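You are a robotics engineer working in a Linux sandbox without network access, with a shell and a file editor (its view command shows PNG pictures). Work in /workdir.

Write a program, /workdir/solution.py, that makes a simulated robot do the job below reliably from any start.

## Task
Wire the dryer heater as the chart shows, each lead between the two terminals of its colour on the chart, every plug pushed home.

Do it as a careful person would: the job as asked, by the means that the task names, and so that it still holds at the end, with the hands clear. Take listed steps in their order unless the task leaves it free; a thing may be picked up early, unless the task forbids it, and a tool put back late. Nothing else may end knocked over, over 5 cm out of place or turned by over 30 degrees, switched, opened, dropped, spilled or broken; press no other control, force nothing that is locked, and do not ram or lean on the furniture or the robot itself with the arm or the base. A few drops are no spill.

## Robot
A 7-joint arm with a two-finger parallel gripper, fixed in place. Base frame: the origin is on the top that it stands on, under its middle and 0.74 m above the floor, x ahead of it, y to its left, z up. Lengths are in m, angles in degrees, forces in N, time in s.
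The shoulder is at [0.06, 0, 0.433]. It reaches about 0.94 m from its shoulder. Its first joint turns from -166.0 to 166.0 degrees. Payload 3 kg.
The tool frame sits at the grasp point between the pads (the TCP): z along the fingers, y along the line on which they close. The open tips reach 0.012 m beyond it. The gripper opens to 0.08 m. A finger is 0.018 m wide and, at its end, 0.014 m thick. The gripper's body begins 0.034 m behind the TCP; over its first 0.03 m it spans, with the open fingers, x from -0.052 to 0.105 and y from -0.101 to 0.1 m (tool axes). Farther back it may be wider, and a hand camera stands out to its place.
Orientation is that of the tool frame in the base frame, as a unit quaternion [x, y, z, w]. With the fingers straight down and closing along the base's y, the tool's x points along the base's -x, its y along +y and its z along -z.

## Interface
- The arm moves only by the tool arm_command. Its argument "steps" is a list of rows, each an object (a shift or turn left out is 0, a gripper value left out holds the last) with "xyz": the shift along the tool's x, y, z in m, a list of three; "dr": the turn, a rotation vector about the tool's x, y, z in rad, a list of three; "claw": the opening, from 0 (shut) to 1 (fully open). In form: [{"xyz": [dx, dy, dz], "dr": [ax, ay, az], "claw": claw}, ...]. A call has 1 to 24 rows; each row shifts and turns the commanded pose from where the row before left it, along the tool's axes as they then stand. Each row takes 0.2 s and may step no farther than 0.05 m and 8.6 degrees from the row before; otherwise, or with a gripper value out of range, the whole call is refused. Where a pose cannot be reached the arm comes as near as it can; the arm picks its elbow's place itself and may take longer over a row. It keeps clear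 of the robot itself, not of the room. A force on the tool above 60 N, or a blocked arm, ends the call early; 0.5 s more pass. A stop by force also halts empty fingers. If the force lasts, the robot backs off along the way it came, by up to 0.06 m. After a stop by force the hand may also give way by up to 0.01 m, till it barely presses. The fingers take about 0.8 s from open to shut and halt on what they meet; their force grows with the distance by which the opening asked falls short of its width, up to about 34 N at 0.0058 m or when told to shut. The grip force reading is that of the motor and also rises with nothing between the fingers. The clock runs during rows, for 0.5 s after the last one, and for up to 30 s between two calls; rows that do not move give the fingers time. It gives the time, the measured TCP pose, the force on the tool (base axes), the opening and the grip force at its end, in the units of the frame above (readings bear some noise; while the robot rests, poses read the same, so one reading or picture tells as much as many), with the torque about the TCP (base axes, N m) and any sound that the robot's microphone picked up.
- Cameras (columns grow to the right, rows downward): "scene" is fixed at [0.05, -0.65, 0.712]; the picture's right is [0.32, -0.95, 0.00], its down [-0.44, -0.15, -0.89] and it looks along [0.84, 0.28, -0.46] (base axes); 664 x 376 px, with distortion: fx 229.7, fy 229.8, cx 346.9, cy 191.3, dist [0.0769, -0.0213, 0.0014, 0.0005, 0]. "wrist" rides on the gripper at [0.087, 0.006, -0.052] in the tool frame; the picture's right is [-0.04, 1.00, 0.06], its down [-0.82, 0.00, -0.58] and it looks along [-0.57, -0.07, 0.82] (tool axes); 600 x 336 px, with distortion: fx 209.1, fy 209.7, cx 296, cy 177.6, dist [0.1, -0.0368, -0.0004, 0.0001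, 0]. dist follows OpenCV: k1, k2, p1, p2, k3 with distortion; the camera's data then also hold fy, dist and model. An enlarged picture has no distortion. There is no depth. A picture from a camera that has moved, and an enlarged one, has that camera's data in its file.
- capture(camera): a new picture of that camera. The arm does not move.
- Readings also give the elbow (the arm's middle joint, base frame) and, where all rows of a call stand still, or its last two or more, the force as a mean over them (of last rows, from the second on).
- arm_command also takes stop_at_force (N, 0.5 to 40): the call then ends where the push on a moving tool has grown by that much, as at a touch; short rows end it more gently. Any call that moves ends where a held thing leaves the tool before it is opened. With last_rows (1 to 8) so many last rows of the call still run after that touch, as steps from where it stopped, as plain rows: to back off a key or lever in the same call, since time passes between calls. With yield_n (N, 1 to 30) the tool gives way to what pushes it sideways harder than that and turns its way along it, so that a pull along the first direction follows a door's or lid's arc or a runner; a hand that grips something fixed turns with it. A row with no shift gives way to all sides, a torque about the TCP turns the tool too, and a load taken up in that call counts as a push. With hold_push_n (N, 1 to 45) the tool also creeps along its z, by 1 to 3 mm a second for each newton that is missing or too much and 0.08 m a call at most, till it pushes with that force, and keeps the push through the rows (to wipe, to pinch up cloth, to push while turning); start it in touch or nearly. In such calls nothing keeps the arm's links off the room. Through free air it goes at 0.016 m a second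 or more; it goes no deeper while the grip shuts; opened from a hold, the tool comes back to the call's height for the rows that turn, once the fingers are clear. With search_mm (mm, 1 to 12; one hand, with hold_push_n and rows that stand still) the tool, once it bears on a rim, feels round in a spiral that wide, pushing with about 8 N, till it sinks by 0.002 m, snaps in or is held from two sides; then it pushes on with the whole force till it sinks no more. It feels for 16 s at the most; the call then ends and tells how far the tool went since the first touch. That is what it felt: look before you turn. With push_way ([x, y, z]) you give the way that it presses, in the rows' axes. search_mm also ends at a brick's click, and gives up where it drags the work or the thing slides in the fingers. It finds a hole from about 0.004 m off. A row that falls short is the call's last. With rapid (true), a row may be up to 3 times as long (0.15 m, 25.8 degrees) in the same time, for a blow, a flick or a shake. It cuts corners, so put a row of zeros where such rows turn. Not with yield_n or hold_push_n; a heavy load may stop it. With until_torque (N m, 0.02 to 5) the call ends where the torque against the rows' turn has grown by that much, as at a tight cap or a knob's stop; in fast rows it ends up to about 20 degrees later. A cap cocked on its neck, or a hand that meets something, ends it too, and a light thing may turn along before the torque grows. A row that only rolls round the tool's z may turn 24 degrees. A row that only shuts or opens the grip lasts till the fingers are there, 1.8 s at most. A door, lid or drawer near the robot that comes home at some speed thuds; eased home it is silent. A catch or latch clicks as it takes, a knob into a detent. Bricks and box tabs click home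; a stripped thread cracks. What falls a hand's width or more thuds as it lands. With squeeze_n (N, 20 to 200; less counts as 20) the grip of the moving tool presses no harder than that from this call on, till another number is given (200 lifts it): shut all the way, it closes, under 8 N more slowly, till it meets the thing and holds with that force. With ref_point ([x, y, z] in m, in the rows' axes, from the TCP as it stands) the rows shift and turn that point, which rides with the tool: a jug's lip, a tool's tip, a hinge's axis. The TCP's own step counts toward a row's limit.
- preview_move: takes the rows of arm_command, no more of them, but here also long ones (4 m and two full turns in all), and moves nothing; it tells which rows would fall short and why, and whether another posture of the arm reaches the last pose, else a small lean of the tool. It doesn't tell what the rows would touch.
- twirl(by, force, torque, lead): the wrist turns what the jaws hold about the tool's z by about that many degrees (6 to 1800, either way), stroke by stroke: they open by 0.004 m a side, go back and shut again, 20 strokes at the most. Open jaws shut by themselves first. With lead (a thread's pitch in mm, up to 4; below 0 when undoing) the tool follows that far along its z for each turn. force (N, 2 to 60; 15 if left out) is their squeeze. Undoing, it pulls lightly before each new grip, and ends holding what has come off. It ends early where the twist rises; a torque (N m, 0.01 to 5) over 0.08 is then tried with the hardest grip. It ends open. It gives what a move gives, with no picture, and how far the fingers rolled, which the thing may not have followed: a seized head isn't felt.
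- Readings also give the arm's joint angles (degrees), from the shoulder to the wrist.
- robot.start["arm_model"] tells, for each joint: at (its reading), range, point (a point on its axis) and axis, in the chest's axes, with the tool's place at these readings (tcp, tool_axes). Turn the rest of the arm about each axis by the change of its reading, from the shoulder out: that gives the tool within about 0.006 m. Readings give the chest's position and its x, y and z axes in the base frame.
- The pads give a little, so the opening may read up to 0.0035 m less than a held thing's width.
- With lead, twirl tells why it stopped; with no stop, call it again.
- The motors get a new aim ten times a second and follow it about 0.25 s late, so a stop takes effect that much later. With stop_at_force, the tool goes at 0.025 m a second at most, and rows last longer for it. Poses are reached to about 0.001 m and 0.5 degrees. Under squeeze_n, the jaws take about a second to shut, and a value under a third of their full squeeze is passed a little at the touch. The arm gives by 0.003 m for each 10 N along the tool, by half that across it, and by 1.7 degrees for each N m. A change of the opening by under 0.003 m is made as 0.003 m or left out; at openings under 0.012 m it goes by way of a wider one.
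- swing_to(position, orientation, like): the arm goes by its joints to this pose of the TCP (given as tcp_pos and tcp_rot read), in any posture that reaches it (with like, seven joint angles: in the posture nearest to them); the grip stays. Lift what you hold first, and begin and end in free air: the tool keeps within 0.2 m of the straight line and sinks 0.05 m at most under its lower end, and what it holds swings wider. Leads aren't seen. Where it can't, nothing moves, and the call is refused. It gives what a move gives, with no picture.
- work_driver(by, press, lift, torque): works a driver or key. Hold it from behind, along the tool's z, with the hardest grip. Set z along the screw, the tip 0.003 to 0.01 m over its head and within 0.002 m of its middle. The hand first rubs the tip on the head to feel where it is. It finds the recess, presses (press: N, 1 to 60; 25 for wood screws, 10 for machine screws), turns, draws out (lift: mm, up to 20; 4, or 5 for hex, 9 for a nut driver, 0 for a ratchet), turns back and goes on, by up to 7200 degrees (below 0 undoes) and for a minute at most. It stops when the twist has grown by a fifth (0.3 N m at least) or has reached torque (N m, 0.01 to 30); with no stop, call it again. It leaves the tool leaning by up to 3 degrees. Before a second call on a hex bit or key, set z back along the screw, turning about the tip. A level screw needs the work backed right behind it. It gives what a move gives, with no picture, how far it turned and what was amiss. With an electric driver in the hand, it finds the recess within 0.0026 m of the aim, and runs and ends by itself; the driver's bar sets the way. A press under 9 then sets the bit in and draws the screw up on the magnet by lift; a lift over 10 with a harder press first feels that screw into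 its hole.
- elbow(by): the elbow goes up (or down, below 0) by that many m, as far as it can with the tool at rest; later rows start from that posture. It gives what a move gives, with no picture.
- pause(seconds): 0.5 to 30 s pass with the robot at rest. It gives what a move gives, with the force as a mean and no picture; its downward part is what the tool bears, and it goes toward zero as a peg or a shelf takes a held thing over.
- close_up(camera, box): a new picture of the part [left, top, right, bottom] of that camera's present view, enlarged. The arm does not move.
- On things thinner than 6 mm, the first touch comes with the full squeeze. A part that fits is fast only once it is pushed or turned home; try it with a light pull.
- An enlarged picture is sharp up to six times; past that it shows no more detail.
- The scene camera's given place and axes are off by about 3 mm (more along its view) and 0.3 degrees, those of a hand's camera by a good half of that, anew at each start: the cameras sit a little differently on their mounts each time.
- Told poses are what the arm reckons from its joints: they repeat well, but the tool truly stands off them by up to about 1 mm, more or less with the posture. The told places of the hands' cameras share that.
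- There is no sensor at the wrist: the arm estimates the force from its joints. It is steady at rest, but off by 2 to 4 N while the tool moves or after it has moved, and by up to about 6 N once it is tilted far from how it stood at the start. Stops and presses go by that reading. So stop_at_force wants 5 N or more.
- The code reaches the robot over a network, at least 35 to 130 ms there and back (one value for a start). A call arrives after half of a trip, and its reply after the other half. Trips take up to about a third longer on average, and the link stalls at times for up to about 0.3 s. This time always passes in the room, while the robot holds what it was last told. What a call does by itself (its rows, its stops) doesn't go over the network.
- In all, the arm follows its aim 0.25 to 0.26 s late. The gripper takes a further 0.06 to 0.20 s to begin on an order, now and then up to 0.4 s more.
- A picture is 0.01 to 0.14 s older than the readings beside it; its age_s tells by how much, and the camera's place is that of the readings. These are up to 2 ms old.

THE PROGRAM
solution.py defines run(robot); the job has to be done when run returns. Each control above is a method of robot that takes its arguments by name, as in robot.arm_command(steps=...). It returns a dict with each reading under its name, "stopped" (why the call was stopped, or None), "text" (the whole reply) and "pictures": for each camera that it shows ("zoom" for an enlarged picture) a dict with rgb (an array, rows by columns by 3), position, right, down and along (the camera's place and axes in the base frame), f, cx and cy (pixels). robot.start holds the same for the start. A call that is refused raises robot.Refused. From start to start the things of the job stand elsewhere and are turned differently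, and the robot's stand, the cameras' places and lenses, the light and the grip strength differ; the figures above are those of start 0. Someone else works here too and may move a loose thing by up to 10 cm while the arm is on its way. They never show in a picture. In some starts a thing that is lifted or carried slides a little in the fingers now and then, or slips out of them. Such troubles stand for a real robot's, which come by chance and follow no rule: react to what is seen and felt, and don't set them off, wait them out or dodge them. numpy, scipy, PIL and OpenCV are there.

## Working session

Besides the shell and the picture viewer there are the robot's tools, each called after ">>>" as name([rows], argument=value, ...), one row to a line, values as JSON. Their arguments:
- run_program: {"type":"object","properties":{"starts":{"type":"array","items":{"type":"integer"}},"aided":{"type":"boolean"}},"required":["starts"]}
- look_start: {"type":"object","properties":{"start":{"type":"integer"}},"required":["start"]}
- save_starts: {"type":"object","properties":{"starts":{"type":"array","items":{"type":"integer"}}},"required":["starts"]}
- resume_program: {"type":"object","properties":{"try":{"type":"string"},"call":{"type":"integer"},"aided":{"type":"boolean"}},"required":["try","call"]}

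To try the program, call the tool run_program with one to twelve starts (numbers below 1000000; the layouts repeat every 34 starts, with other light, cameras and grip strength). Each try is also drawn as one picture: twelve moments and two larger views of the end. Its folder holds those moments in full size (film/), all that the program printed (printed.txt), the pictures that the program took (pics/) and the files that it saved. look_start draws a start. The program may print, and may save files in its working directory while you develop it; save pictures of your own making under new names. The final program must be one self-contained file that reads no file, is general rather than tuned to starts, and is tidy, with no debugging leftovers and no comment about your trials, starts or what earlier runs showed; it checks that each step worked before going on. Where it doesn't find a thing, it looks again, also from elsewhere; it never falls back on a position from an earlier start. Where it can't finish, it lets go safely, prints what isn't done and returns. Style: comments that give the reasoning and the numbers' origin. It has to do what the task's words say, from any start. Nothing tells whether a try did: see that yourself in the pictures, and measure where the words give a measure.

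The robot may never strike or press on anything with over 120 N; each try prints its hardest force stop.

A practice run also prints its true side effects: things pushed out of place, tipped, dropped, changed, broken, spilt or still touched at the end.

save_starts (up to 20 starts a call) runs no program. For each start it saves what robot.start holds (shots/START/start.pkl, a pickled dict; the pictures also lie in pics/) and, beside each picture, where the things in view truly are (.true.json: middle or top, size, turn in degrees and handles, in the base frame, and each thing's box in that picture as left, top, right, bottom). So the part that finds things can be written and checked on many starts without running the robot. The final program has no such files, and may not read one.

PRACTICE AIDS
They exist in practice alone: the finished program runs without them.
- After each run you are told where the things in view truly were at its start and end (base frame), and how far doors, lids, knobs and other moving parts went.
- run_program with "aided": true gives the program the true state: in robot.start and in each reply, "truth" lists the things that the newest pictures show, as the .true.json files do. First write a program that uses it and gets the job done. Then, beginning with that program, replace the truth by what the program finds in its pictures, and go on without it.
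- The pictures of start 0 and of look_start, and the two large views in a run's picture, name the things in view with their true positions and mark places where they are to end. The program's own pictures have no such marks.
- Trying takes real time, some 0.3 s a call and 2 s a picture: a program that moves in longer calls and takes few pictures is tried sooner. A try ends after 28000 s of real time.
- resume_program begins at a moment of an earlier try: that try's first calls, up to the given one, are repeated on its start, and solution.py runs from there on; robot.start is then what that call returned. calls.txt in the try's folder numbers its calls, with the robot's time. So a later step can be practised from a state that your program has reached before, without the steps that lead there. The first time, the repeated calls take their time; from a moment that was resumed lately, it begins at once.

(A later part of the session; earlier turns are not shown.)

View /workdir/runs/040_start44/film.png

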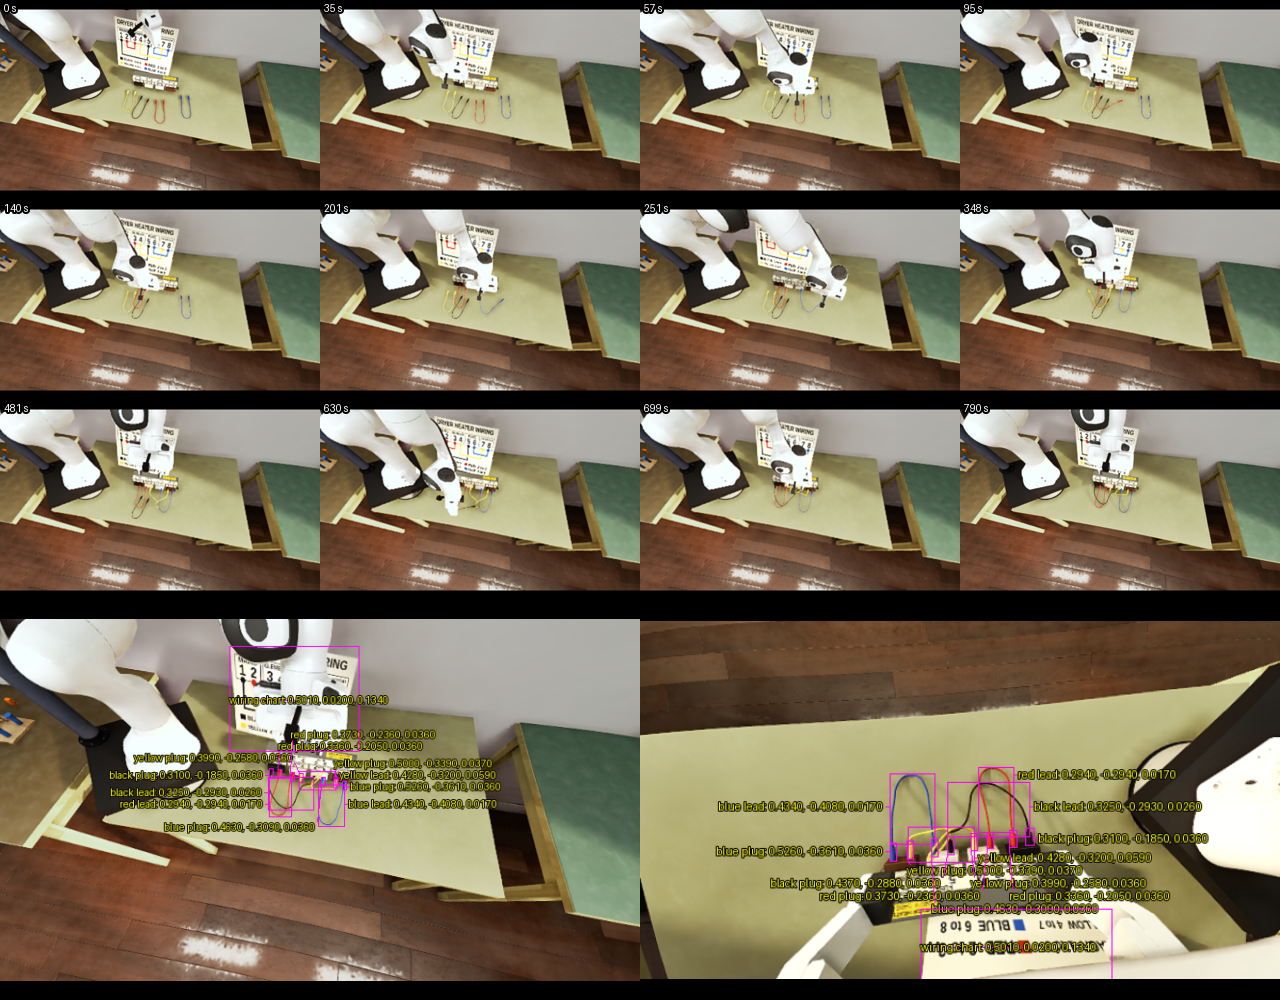

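```bash
cd /workdir; dev/tx runs/040_start67 | cut -c1-260; ls runs/040_start67; cat dev/p7_wire.py
```

```text
== 040_start67 bla5/14
 @113 black [-102 -68] s-20 l10 c-2.74 z5.6 y35 p0.7 0.89 B -10 10 0.0 T-1.1 -6.7 G10.4 ENTER 1 [0.3 7.6 -0.1] PUSH 12.8 16N snap SHORT SHORT SHORT S |
 @163 red [67 -81] d47 c2.24 CORD 1 -4 0.78 T-1.2 -2.8 G2.0 LAY [5 -204] -12 S |
 @195 red [-12 -176] c1.02 z5.8 y41 p-2.3 0.74 T-1.1 -6.9 G10.4 ENTER 3 [-0 9.4 -0.2] PUSH 13.1 14N snap S S |
 @244 red [92 -72] d47 s20 l12 c-1.09 CORD 0 2 0.77 B 20 12 0.0 T-1.2 -8.8 G2.6 LAY [89 -183] -80 S |
 @281 red [134 -172] c-2.91 z6.5 y-90 p-4.3 0.84 T-1.1 -7.7 G10.4 ENTER 2 [-0.5 2.2 -0.2] SEARCH [-0.5 10.1 0.5] it sank and PUSH 13.3 16N snap S |
 @330 blue [46 -172] d57 c4.31 cl1.80 CORD 0 -2 0.74 T-1.1 -4.7 G2.6 LAY [-17 -210] -9 S | blu8/12
 @400 blue [-6 -139] s-20 c-2.34 cl0.60 z5.1 y67 p1.8 0.75 B -20 0 0.6 T-1.1 -6.1 G10.6 ENTER 6 [-0.5 8.9 0.2] PUSH 18.2 53N set() g6:-6.1 0.6 PUSH -10.1 55N set() PRESS 0.0066 S |
 @480 yellow [-162 -112] s10 l10 c2.75 z5.1 y-7 p0.7 0.86 B 20 0 0.0 T-1.1 -6.1 G10.4 ENTER 4 [-0 7.6 -0.2] PUSH 12.0 11N snap S S |
 @550 yellow [-128 -144] d97 c0.01 cl1.33 CORD 1 -4 0.95 T-1.1 -2.7 G2.6 LAY [-38 -170] 80 S | yel7/11
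 CHECK snap . . . . . . . . S END None 12 |
calls.txt
dbg.txt
film
film.png
log.pkl
pics
printed.txt
solution.py


# ---------------------------------------------------------------- wiring

TUG = 12        # a pull that no loose lead gives, and twice the force reading's drift
FIRM_TUG = 30   # half of the arm's own stop: the last resort against a caught cord
PUSH = 53       # the hardest push that stays under the arm's own stop at 60 N
ROUNDS = 40     # eight plugs, with four spare moves for each


class Wiring:
    def __init__(self, arm, heater):
        self.arm, self.heater = arm, heater
        self.planner = Planner(arm, heater)
        self.proud = set()

    # ------------------------------------------------------------ taking a lead

    def look_at(self, point):
        self.arm.settle()
        keep('close', point)
        return self.arm.close_up(point + corners([(-0.045, 0.045), (-0.045, 0.045), (0,)]))

    def refind_cord(self, hold, maps):
        """The hold moved to where all views agree on its cord, which may be off the bench."""
        ray = maps[0].camera - hold.point
        aside, rises = np.arange(-12, 13) * MM, np.arange(-4, 45, 2) * MM
        flat = lattice(hold.point, heading(hold.way), np.arange(-6, 7) * MM,
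                       heading(hold.way + 90), aside)
        points = np.array([flat + ray * rise / ray[2] for rise in rises])
        share = np.min([np.where(bench.seen, smooth(bench.shares[..., hold.plug.colour], 1.5), 0.5)
                        [bench.cells(bench.behind(points))].mean(-1) for bench in maps], axis=0)
        likely = share - 10 * abs(aside) - 3 * rises[:, None]
        best = np.unravel_index(likely.argmax(), likely.shape)
        dbg('CORD', round(aside[best[1]] / MM), round(rises[best[0]] / MM), round(float(share[best]), 2))
        if share[best] < 0.25:
            return []
        point = points[best].mean(0)
        return [Hold(hold.plug, point, hold.way, hold.distance, hold.skew, hold.lean)]

    def refind_plug(self, hold, views):
        """The holds of this kind on the plug as two close views show it."""
        plug = fit_plug(hold.plug, views)
        dbg('FIT', (self.heater.local(plug.middle) / MM).round(1), 'yaw %.0f pitch %.1f score %.2f' % (wrap(yaw_of(plug.axis) - self.heater.yaw), np.degrees(plug.axis[2]), plug.score))
        if plug.score < 0.45 or not -2 * MM < plug.middle[2] - self.heater.level < 0.06:
            return []
        hold.plug.middle, hold.plug.axis = plug.middle, plug.axis
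        return [other for other in plug_holds(hold.plug)
                if other.direct == hold.direct and abs(other.skew - hold.skew) < 90]

    def aim(self, hold):
        """Goes over the hold and corrects it from close by; None if the lead isn't there."""
        arm, heater, planner = self.arm, self.heater, self.planner
        down = hold.place(heater.level)
        above = heater.over(down)
        # A second view, from the side on which the arm is more at ease, gives heights.
        beside = min((above + side * hold.axes[:, 1] for side in (-0.08, 0.08)),
                     key=lambda at: abs(reach_of(at) - 0.5) + (heater.room(at, hold.axes) < 0.01))
        poses = [(above, hold.axes), (down, hold.axes), *hold.onward]
        views, maps = [], [planner.bench]
        for place in (beside, above):
            if not arm.travel(place, hold.axes, poses):
                return None
            views.append(self.look_at(hold.point).hide(heater.fixtures()))
            maps.append(Bench(heater, planner.bench.front))
            maps[-1].add(views[-1])
        holds = self.refind_cord(hold, maps) if hold.distance else self.refind_plug(hold, views)
        for better in planner.rate(holds, maps)[:6]:
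            dbg('BETTER', better.skew, better.lean, round(better.clutter, 2))
            if better.clutter > hold.clutter + 1 + hold.tries:
                break
            down = better.place(heater.level - 2 * MM)
            if not arm.shortfall([(heater.over(down), better.axes), (down, better.axes)]):
                return better
        return None

    def take(self, hold):
        """Lowers the fingers till they touch, and shuts them; whether they hold something."""
        arm, heater = self.arm, self.heater
        arm.grip(hold.opening)
        # What lies on other cords is gripped at its own height.
        raised = hold.point[2] - heater.level > PLUG_RADIUS + 5 * MM
        level = hold.point[2] - PLUG_RADIUS - 3 * MM if raised else heater.level - 4 * MM
        if not (arm.move(heater.over(hold.place(0)), hold.axes)
                and arm.move(heater.over(hold.place(0), CARRY), hold.axes, step=0.02)):
            return False
        arm.move(hold.place(level + 0.018), hold.axes, stop_at_force=9)
        if arm.stopped:
            dbg('EARLY')
            return False
        # The bench is hard, so it is met at 6 mm/s. The force reading may drift by the first of
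        # these limits, so an early stop is tried again.
        for force in (6, 9):
            arm.move(hold.place(level), hold.axes, step=1.2 * MM, stop_at_force=force)
            height = arm.place[2] - hold.place(hold.point[2])[2]
            dbg('TOUCH', ((arm.place - hold.place(heater.level)) / MM).round(1), round(height / MM, 1))
            if height < -1.5 * MM:
                break
        # Fingertips that rest on a cord still reach just below a plug's axis.
        if height > MM * bool(hold.distance):
            return False
        arm.shift(UP * 0.7 * MM)
        arm.grip(0)
        dbg('GRIP', arm.opening)
        return arm.opening > MM

    def holds_plug(self):
        # The pads give by 1.4 mm; a cord pinched beside the barrel adds over 2 mm.
        return abs(self.arm.opening + 1.4 * MM - 2 * PLUG_RADIUS * self.heater.scale) < 1.3 * MM

    def withdraw(self, height):
        """Rises with open fingers to a `height` at which a cord caught on one of them is taut."""
        arm, heater = self.arm, self.heater
        start, axes = heater.over(arm.place, CARRY), arm.axes
        # A cord that is drawn tight round a finger needs a firmer pull to slide off.
        if not arm.move(start, stop_at_force=TUG):
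            arm.move(start, stop_at_force=FIRM_TUG)
        arm.grip(FULL_OPENING)
        # One that hangs on a finger slips off sideways, but only to one side.
        for limit, aside in itertools.product((TUG, FIRM_TUG), (0, 0.1, -0.1, 0.18, -0.18)):
            if aside:
                arm.travel(start, axes, stop_at_force=limit)
                if heater.room(start + aside * axes[:, 1], axes) > 4 * MM:
                    arm.travel(start + aside * axes[:, 1], axes, stop_at_force=limit)
            arm.move(heater.over(arm.place), stop_at_force=limit)
            if not arm.stopped:
                arm.travel(*self.planner.lookout(0, -0.15, height), stop_at_force=limit)
            if not arm.stopped:
                return
            dbg('SNAG', aside)
        raise Stuck("a cord is caught on a finger")

    def let_go(self):
        """Sets down what is held, if there is room, and withdraws."""
        arm, heater = self.arm, self.heater
        # A bent cord springs up by some 40 mm, and must not land on the ledge above a pad.
        down = heater.over(arm.place, FINGER_TIP + (5 if self.holds_plug() else 30) * MM)
        if arm.is_shut() and arm.opening > MM and heater.room(down, arm.axes) > 4 * MM:
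            arm.move(down, step=5 * MM, stop_at_force=8)
            arm.grip(FULL_OPENING if heater.room(down, arm.axes) > 0.03 else 0.025)
        else:
            arm.grip(max(arm.opening, 0.02))
        self.withdraw(SOCKET_Z + CORD + 0.08)

    def carry(self, place, axes, then):
        """Carries what is held to over `place`. If the lead is held back, it returns: False."""
        arm, heater = self.arm, self.heater
        start, start_axes = arm.place, arm.axes
        # From beside the heater the way leads out before its corner first.
        out = start - heater.inward * max(heater.local(start)[1] + 0.035, 0)
        if (arm.move(heater.over(start, CARRY), stop_at_force=TUG)
                and arm.move(heater.over(out, CARRY), stop_at_force=TUG)
                and arm.travel(heater.over(place, CARRY), axes, [(then, axes)], stop_at_force=TUG)):
            return True
        dbg('HELD BACK', arm.stopped)
        if arm.stopped:
            arm.travel(heater.over(out, arm.place[2] - heater.level), start_axes, stop_at_force=TUG)
        return False

    def lay_down(self, hold):
        """Brings what is held to where its plug is easy to take."""
        goal = self.planner.destination(hold)
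        if goal is not None and self.arm.opening > MM:
            dbg('LAY', (self.heater.local(goal.point) / MM).round()[:2], round(wrap(goal.yaw - self.heater.yaw)))
            down = goal.place(self.heater.level + 3 * MM)
            self.carry(down, goal.axes, down)
        self.let_go()

    # ------------------------------------------------------------ plugging in

    def push(self, mouth, axes, limit, twists=()):
        """Pushes till the plug snaps home (True), the TCP is `limit` past `mouth`, or with PUSH."""
        arm, inward = self.arm, self.heater.inward
        way = axes.T @ inward
        for _ in range(30):
            depth, force = (arm.place - mouth) @ inward, -arm.force @ inward
            dbg('  push %.1f %.1f' % (depth / MM, force), ((arm.place - mouth) @ self.heater.axes.T / MM).round(1)[::2], arm.heard)
            if "snap" in arm.heard or depth > limit or force > PUSH:
                break
            # The arm and the pads give, so each millimetre adds about 2 N.
            rows = [{"xyz": (way * MM).tolist()}]
            arm.command(rows * 3 if force < 33 else
                        rows + [{"dr": (way * np.radians(twist)).tolist()} for twist in twists])
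        dbg('PUSH %.1f %.0fN' % (depth / MM, force), arm.heard)
        # Eased off, the hand doesn't spring forward when the fingers open.
        arm.command([{"xyz": (way * (arm.force @ inward) * 0.15 * MM).tolist()}] * 2)
        return "snap" in arm.heard

    def plug_in(self, hold, index, detour):
        """Pushes the held plug into its socket; False, still holding it, if it finds no hole."""
        arm, heater, inward = self.arm, self.heater, self.heater.inward
        ahead = GRIP_BEHIND + (BARREL / 2 + PIN) * heater.scale
        tip = hold.point - tool_axes(hold.yaw, hold.lean - hold.level_lean)[:, 0] * ahead
        # The pin's tip in tool axes; the pads have centred it between them.
        tip = arm.axes.T @ (tip - arm.place) * [1, 0, 1]
        axes = tool_axes(heater.yaw, np.clip(hold.level_lean, LEAST_LEAN, 20))
        mouth = heater.socket(index) - axes @ tip
        before = mouth - inward * 6 * MM

        def entered():
            # The socket begins to resist 5 mm in; a pin that stops well before is on its face.
            x, y, z = heater.axes @ (arm.place - mouth)
            return "snap" in arm.heard or y > 3 * MM and np.hypot(x, z) < 8 * MM

        stops = [heater.at(x, -0.055, 0) for x in detour] + [before - inward * 0.01]
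        dbg('VIA %.0f' % (detour[0] / MM) if detour else '')
        if not (all(self.carry(stop, axes, mouth) for stop in stops) and self.holds_plug()
                and arm.move(before, axes, stop_at_force=TUG)):
            return False
        arm.heard.discard("snap")
        arm.settle()
        arm.move(mouth + inward * PIN, axes, step=2 * MM, stop_at_force=9)
        dbg('ENTER', index + 1, ((arm.place - mouth) @ heater.axes.T / MM).round(1))
        if not entered() and self.holds_plug():
            arm.command([{}] * 5, hold_push_n=15, search_mm=6, push_way=(axes.T @ inward).tolist())
            dbg('SEARCH', ((arm.place - mouth) @ heater.axes.T / MM).round(1), str(arm.stopped)[17:30])
        if not (entered() and self.holds_plug()):
            arm.shift(inward * ((before - arm.place) @ inward), step=0.01)
            return False
        heater.seated.add(index)
        # Twisted to and fro, a tight plug goes in with a third less force.
        if not self.push(mouth, axes, PIN + 6 * MM, twists=(3, 3, -3, -3, -3, -3, 3, 3)):
            self.proud.add(index)
            self.press_home(index)
        return True

    def press_home(self, index):
        """Pushes on the barrel's rear shoulder, where the pads cannot slide as on its sides."""
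        arm, heater = self.arm, self.heater
        axes = tool_axes(heater.yaw)
        # The TCP when the plug is home, with the pads' lower half behind the barrel.
        behind = BARREL * heater.scale + PAD_HALF
        home = heater.socket(index) + UP * 4 * MM - heater.inward * behind
        arm.grip(20 * MM)
        if arm.move(home - heater.inward * (PIN + 2 * MM), axes, step=0.01, stop_at_force=TUG):
            arm.grip(6 * MM)
            arm.heard.discard("snap")
            if self.push(home, axes, 2.5 * MM):
                self.proud.discard(index)
            dbg('PRESS', arm.opening)

    def leave_socket(self):
        # The fingers open no wider than the gap between two seated plugs allows.
        self.arm.grip(20 * MM)
        self.withdraw(SURVEY)

    def gap(self, index):
        """How far the plug stands out from its socket; None if the socket is seen to be empty."""
        arm, heater = self.arm, self.heater
        socket, inward = heater.socket(index), heater.inward
        home = Plug(heater.chart[index], socket - inward * BARREL * heater.scale / 2, inward)
        for aside in (0, 0.03, -0.03):
            place = heater.over(socket) - 0.04 * inward + aside * heater.right
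            arm.travel(place, tool_axes(heater.yaw))
            view = self.look_at(home.middle)
            plug = sight_plug(view, home, 12 * MM, (0,))
            dbg('GAP', index + 1, ((plug.middle - home.middle) @ heater.axes.T / MM).round(1), round(plug.score, 2))
            if plug.score > 0.45:
                return (home.middle - plug.middle) @ inward
            if find_ring(view, heater, socket, 2 * MM) is not None:
                return None
        return 0

    def check(self, sockets):
        """Looks at these plugs, and presses again on any that stands proud."""
        for index in sorted(sockets):
            gap = self.gap(index)
            # A tight plug sticks 3.5 mm short of home. A dark barrel may be seen as far off its
            # place, so a plug that was heard to snap is given the benefit of the doubt.
            allowed = (1.5 if index in self.proud else 4.5) * MM
            self.proud.discard(index)
            if gap is None:
                self.heater.seated.discard(index)
            elif gap > allowed:
                self.proud.add(index)
                self.press_home(index)
                self.leave_socket()

    # ------------------------------------------------------------ the whole job

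    def work_on(self, planned):
        """Plugs in what is held there, or else lays it down better."""
        dbg('HOLD', COLOURS[planned.plug.colour], (self.heater.local(planned.point)[:2] / MM).round(), 'dist', round(planned.distance / MM), 'skew', planned.skew, 'lean', planned.lean, 'cost %.2f clutter %.2f' % (planned.cost, planned.clutter), 'GUESS' * int(planned.plug.score == 0))
        _, index, detour = self.planner.socket_for(planned.plug)
        hold = self.aim(planned)
        if hold is None:
            dbg('FAILED')
            return
        if not self.take(hold):
            dbg('FAILED')
            self.let_go()
        elif hold.direct and self.holds_plug() and self.plug_in(hold, index, detour):
            self.leave_socket()
            self.check(self.proud & {index})
        else:
            self.lay_down(hold)

    def wire(self):
        """Goes on till all eight plugs are seen to be home."""
        arm, heater, planner = self.arm, self.heater, self.planner
        idle = 0
        for _ in range(ROUNDS):
            planner.survey()
            hold = planner.choose()
            idle = idle + 1 if hold is None else 0
            if hold is not None:
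                self.work_on(hold)
                planner.tried.append(hold)
            # A plug that is pulled out pops.
            if idle == 1 or "pop" in arm.heard or not heater.wanted():
                dbg('CHECK', arm.heard)
                arm.heard.clear()
                self.check(heater.seated)
                if not self.unfinished():
                    return
            # By now the bench has been seen from every lookout.
            if idle > 3:
                raise Stuck("no lead was found that the hand can take")
        raise Stuck(f"{ROUNDS} moves were not enough")

    def unfinished(self):
        return sorted(set(range(8)) - self.heater.seated | self.proud)

    def stand_clear(self):
        """Lets go of anything that is still held, and takes the hand up and away."""
        if self.arm.is_shut():
            self.let_go()
        else:
            self.withdraw(SURVEY)


def run(robot):
    arm, wiring = Arm(robot), None
    try:
        wiring = Wiring(arm, size_up(arm))
        wiring.wire()
        print("All eight plugs are home.")
    except (Stuck, robot.Refused) as trouble:
        terminals = [index + 1 for index in (wiring.unfinished() if wiring else range(8))]
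        print(f"Stopped because {trouble}. Terminals still to be wired: {terminals}")
    try:
        if wiring:
            wiring.stand_clear()
    except (Stuck, robot.Refused) as trouble:
        print(f"The hand is not clear of the work: {trouble}")
    dbg('END', wiring.planner.survey(), len(wiring.planner.tried)); print('rounds', len(wiring.planner.tried))
```

View /workdir/runs/040_start67/film.png

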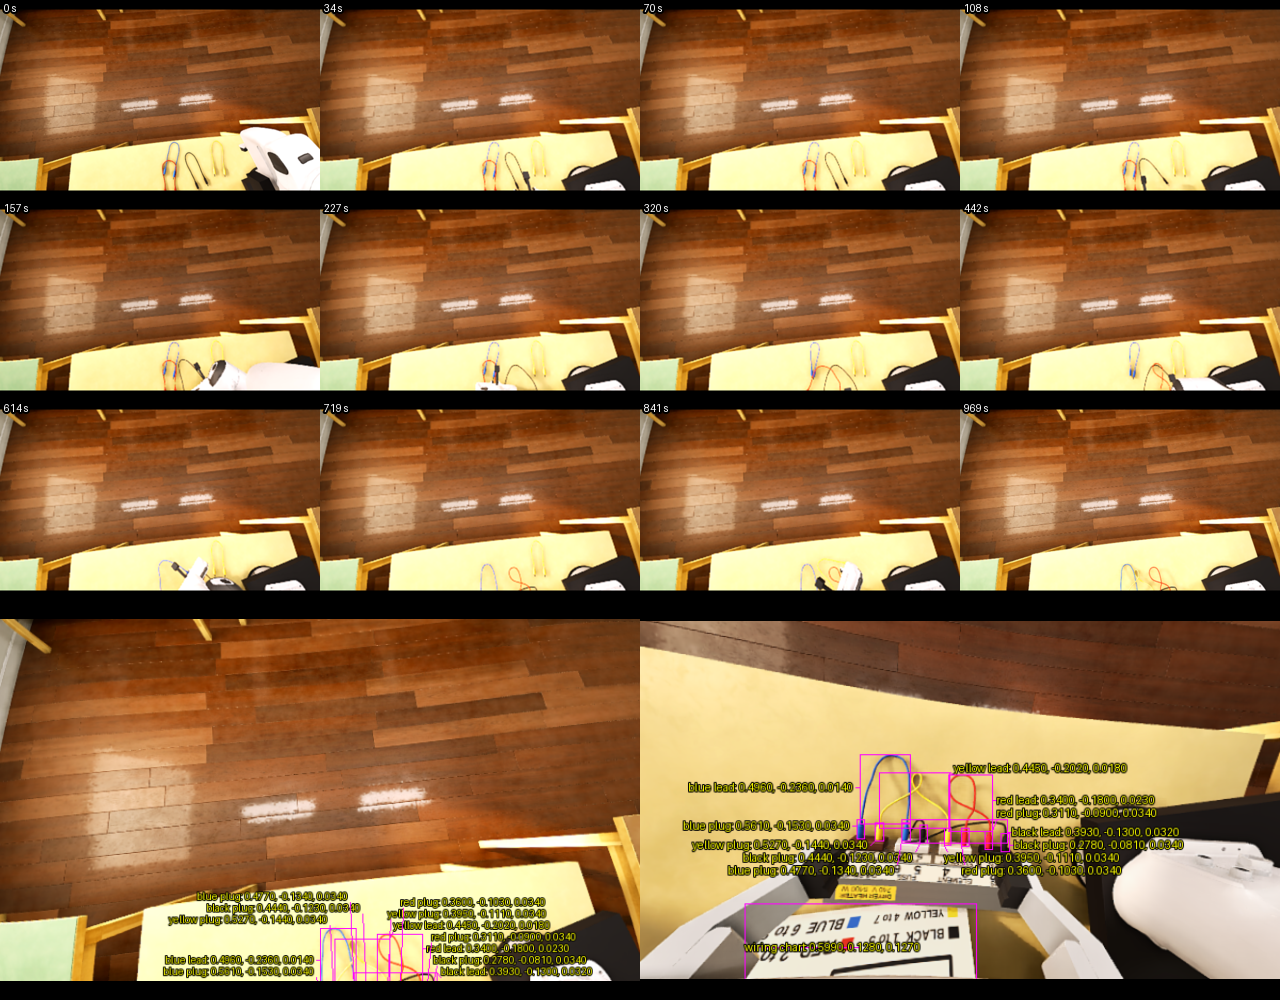

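```bash
cd /workdir; grep -n "ENTER 6" runs/040_start67/dbg.txt; awk '/ENTER 6/{f=1} f{print; n++} n>75{exit}' runs/040_start67/dbg.txt | cut -c1-160; grep GAP runs/040_start67/dbg.txt; cat dev/rg; cat dev/rec.py
```

```text
553:ENTER 6 [-0.5  8.9  0.2]
ENTER 6 [-0.5  8.9  0.2]
  push 8.9 1.5 [-0.5  0.2] set()
   #425 arm_c 3 627.9 [0.4749, -0.1412, 0.0413] [-2.5, -6.4, 2.8] 0.0104 [-15, 38, -3, 140, -2, 1, -90]  
  push 9.0 6.8 [-0.6  0.2] set()
   #426 arm_c 3 629.2 [0.4754, -0.1406, 0.041] [-3.7, -11.8, 1.3] 0.0104 [-15, 38, -2, 140, -2, 1, -90]  
  push 9.7 12.3 [-0.3 -0.1] set()
   #427 arm_c 3 630.4 [0.4753, -0.1395, 0.0414] [-6.4, -17.5, 2.8] 0.0104 [-15, 38, -2, 140, -2, 1, -90]  
  push 10.8 18.5 [-0.6  0.3] set()
   #428 arm_c 3 631.6 [0.4756, -0.1387, 0.0409] [-7.8, -22.5, 2.2] 0.0104 [-14, 38, -3, 140, -2, 1, -89]  
  push 11.6 23.7 [-0.5 -0.2] set()
   #429 arm_c 3 632.7 [0.4764, -0.1357, 0.0406] [-8.2, -24.3, 0.0] 0.0106 [-14, 38, -3, 140, -2, 1, -89]  
  push 14.7 25.6 [-0.5 -0.5] set()
   #430 arm_c 3 633.9 [0.4769, -0.1338, 0.0406] [-7.8, -24.3, -0.7] 0.0106 [-13, 38, -3, 140, -2, 1, -89]  
  push 16.7 25.5 [-0.5 -0.5] set()
   #431 arm_c 3 635.1 [0.4769, -0.1335, 0.0406] [-7.6, -30.7, -1.3] 0.0106 [-13, 38, -3, 140, -1, 1, -89]  
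  push 17.0 31.6 [-0.6 -0.5] set()
   #432 arm_c 3 636.3 [0.477, -0.1332, 0.0405] [-10.8, -37.5, 1.6] 0.0106 [-13, 38, -3, 140, -1, 1, -89]  
  push 17.3 39.0 [-0.6 -0.6] set()
   #433 arm_c 9 638.6 [0.4771, -0.1328, 0.0404] [-12.3, -40.3, 1.7] 0.0106 [-14, 38, -2, 140, -2, 0, -88]  
  push 17.7 42.1 [-0.6 -0.7] set()
   #434 arm_c 9 641.0 [0.4772, -0.1327, 0.0404] [-13.4, -39.6, 2.9] 0.0106 [-14, 38, -2, 140, -3, 0, -88]  
  push 17.8 41.7 [-0.5 -0.7] set()
   #435 arm_c 9 643.4 [0.4771, -0.1326, 0.0401] [-14.3, -40.9, 3.8] 0.0106 [-15, 38, -2, 140, -4, 0, -87]  
  push 17.9 43.2 [-0.6 -1. ] set()
   #436 arm_c 9 645.7 [0.4771, -0.1325, 0.0401] [-14.4, -42.8, 2.5] 0.0106 [-15, 38, -2, 140, -5, 0, -87]  
  push 18.0 45.0 [-0.6 -1. ] set()
   #437 arm_c 9 648.1 [0.477, -0.1324, 0.0402] [-14.5, -47.5, 3.3] 0.0106 [-14, 38, -3, 140, -2, 0, -88]  
  push 18.1 49.6 [-0.8 -0.9] set()
   #438 arm_c 9 650.5 [0.477, -0.1324, 0.0401] [-16.6, -49.6, 2.9] 0.0106 [-14, 38, -2, 140, -3, 0, -88]  
  push 18.1 52.2 [-0.8 -1. ] set()
   #439 arm_c 9 652.9 [0.4771, -0.1323, 0.0401] [-16.1, -50.9, 3.2] 0.0106 [-14, 38, -3, 140, -4, 0, -87]  
  push 18.2 53.3 [-0.7 -1. ] set()
PUSH 18.2 53N set()
   #440 arm_c 2 653.8 [0.4772, -0.1328, 0.04] [-7.7, -15.5, 3.6] 0.0106 [-15, 38, -2, 140, -5, 1, -87]  
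   #441 arm_c 2 655.8 [0.4776, -0.1337, 0.0405] [-0.5, -3.3, 0.2] 0.0204 [-15, 38, -2, 140, -5, 0, -88]  
   #442 arm_c 4 658.0 [0.4715, -0.155, 0.0401] [1.4, 1.4, 1.2] 0.0206 [-20, 38, 0, 140, -6, 1, -90]  stopped in row 4: the force on the tool changed by as much 
   #443 arm_c 2 659.0 [0.4716, -0.1548, 0.0393] [1.2, 1.3, 1.2] 0.0206 [-20, 38, 0, 140, -6, 1, -90]  
   #444 arm_c 2 660.9 [0.4721, -0.1551, 0.0719] [0.0, -1.4, 0.9] 0.0206 [-21, 32, 0, 142, -6, 4, -90]  
   #445 arm_c 2 662.5 [0.4721, -0.1551, 0.0717] [0.0, -1.4, 0.9] 0.08 [-21, 32, 0, 142, -6, 4, -90]  
   #446 arm_c 2 664.9 [0.4719, -0.1552, 0.1168] [1.5, -0.3, 0.2] 0.08 [-23, 24, 1, 145, -6, 9, -90]  
travel [ 0.4044 -0.2012  0.2972] 76 [-23. -12.  -1. 156. -41.  40. -67.] 0.7
   #447 preview_move every row is in reach
   #448 arm_c 7 673.4 [0.4044, -0.2017, 0.2977] [-0.6, -1.5, -0.3] 0.08 [-9, -12, -15, 155, -44, 41, -64]  
travel [ 0.4706 -0.1606  0.1172] 76 [-25.  24.   2. 146.  -5.  10. -93.] 0.0
   #449 swing 0 675.4 [0.4707, -0.1609, 0.1171] [0.2, -0.7, -0.4] 0.08 [-26, 24, 3, 145, -8, 10, -90]  
   #451 close_up 
GAP 6 [-0.8 -6.1 -0. ] 0.6
   #452 arm_c 2 678.1 [0.4705, -0.1609, 0.1172] [0.4, -0.7, -0.3] 0.0202 [-26, 24, 3, 145, -8, 10, -90]  
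   #453 arm_c 8 681.9 [0.4679, -0.1689, 0.0402] [0.9, 1.8, 2.1] 0.0204 [-25, 38, 0, 139, -10, 1, -89]  
   #454 arm_c 2 683.2 [0.4677, -0.1688, 0.0396] [0.4, 1.0, 1.4] 0.0068 [-25, 38, 0, 139, -10, 1, -89]  
  push -14.1 -1.1 [-0.7  0.1] set()
   #455 arm_c 3 684.4 [0.4686, -0.168, 0.0399] [-0.1, -2.9, 0.7] 0.0068 [-24, 38, 0, 139, -10, 1, -89]  
  push -13.1 2.8 [-0.1  0.4] set()
   #456 arm_c 3 685.6 [0.469, -0.1675, 0.0394] [-2.9, -10.8, 1.0] 0.0068 [-24, 38, 0, 139, -10, 1, -89]  
  push -12.5 11.2 [ 0.2 -0.1] set()
   #457 arm_c 3 686.7 [0.4689, -0.1672, 0.04] [-2.4, -16.9, -0.5] 0.0066 [-24, 38, 0, 139, -10, 1, -88]  
  push -12.2 17.0 [0.  0.5] set()
   #458 arm_c 3 687.9 [0.469, -0.1665, 0.0396] [-3.6, -23.2, -1.5] 0.0066 [-23, 38, 0, 139, -10, 1, -88]  
  push -11.5 23.4 [-0.   0.1] set()
   #459 arm_c 3 689.1 [0.4694, -0.1659, 0.0396] [-4.8, -29.7, -1.0] 0.0064 [-23, 38, 0, 139, -10, 1, -88]  
  push -10.8 30.0 [0.2 0.1] set()
   #460 arm_c 3 690.2 [0.4691, -0.1653, 0.0394] [-6.3, -34.2, -0.9] 0.0064 [-23, 38, 0, 139, -9, 1, -88]  
  push -10.3 34.7 [-0.2 -0.1] set()
   #461 arm_c 1 691.0 [0.469, -0.1653, 0.0394] [-6.6, -36.4, -1.2] 0.0064 [-22, 38, 0, 139, -9, 1, -88]  
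  push -10.4 36.9 [-0.3 -0.1] set()
   #462 arm_c 1 691.8 [0.469, -0.1653, 0.0394] [-7.3, -38.5, -1.2] 0.0064 [-22, 38, 0, 139, -9, 1, -87]  
  push -10.4 39.1 [-0.3 -0.1] set()
   #463 arm_c 1 692.6 [0.469, -0.1653, 0.0394] [-8.0, -40.5, -1.2] 0.0064 [-22, 38, 0, 139, -9, 1, -87]  
  push -10.4 41.2 [-0.3 -0.1] set()
   #464 arm_c 1 693.3 [0.469, -0.1653, 0.0394] [-8.7, -42.6, -1.2] 0.0064 [-22, 38, 0, 139, -9, 1, -87]  
  push -10.4 43.4 [-0.3 -0.1] set()
   #465 arm_c 1 694.1 [0.469, -0.1652, 0.0394] [-9.5, -44.6, -1.2] 0.0064 [-22, 38, 0, 139, -9, 1, -87]  
  push -10.3 45.6 [-0.4 -0.1] set()
   #466 arm_c 1 694.9 [0.469, -0.1652, 0.0394] [-10.2, -46.8, -1.3] 0.0064 [-22, 38, -1, 139, -9, 1, -87]  
  push -10.3 47.9 [-0.4 -0.1] set()
   #467 arm_c 1 695.7 [0.469, -0.1652, 0.0394] [-11.0, -48.9, -1.2] 0.0064 [-22, 38, -1, 139, -9, 1, -87]  
GAP 6 [-0.8 -6.1 -0. ] 0.6
GAP 1 [ 0.8 -1.7  0. ] 0.63
GAP 2 [0.2 1.5 0. ] 0.82
GAP 3 [ 0.  -0.7  0. ] 0.78
GAP 4 [ 0.6 -0.3  0. ] 0.77
GAP 5 [ 0.8 -1.7  0. ] 0.67
GAP 6 [0.  2.1 0. ] 0.7
GAP 7 [0.  1.5 0. ] 0.9
GAP 8 [0.2 1.5 0. ] 0.85
#!/usr/bin/env python3
# dev/rg RUN a b : log lines of calls a..b
import sys,re
r,a,b=sys.argv[1].split('/')[-1],int(sys.argv[2]),int(sys.argv[3]);n=0
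for l in open(f'/workdir/runs/{r}/dbg.txt'):
    m=re.match(r' +#(\d+)',l)
    if m: n=int(m[1])
    if a<=n<=b and 'close_up' not in l and 'every row' not in l and l.strip(): print(re.sub(' +',' ',l.strip().replace(',','').replace('the force on the tool ',''))[:150])


# ---- development recorder
import pickle as _pickle, traceback as _tb, time as _time
np.set_printoptions(precision=4, suppress=True, linewidth=200)
_LOG = []; _TXT = []
def dbg(*a): _TXT.append(' '.join(str(x) for x in a))
def keep(name, v): _LOG.append({'call': 'keep', 'name': name, 'value': v})
class _Rec:
    def __init__(s, r): s.r = r; s.start = r.start; s.Refused = r.Refused; s.n = 0; _LOG.append({'call': 'start', 'n': 0, 'reply': dict(r.start)})
    def __getattr__(s, name):
        def f(**k):
            s.n += 1
            o = getattr(s.r, name)(**k)
            _LOG.append({'call': name, 'n': s.n, 'args': k, 'reply': dict(o)})
            if 'tcp_pos' in o and name != 'pause':
                dbg(f'   #{s.n}', name[:5], len(k.get('steps', [])), o['time'], o['tcp_pos'], o['force'], o['grip_width'], [int(j) for j in o['joint angles']], o.get('heard', ''), (o['stopped'] or '')[:90])
            elif name != 'pause': dbg(f'   #{s.n}', name, o['text'][:150] if name == 'preview_move' else '')
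            return o
        return f
_run = run
def run(robot):
    t = _time.time()
    try: _run(_Rec(robot))
    except Exception: print(_tb.format_exc()[-900:])
    print('real', round(_time.time() - t), 'cpu', round(_time.process_time()))
    for e in _LOG:
        if 'reply' in e:
            e['reply']['pictures'] = {c: dict(p, rgb=cv2.imencode('.png', p['rgb'])[1]) for c, p in e['reply'].get('pictures', {}).items()}
    _pickle.dump(_LOG, open('log.pkl', 'wb')); open('dbg.txt', 'w').write('\n'.join(_TXT) + '\n')
```

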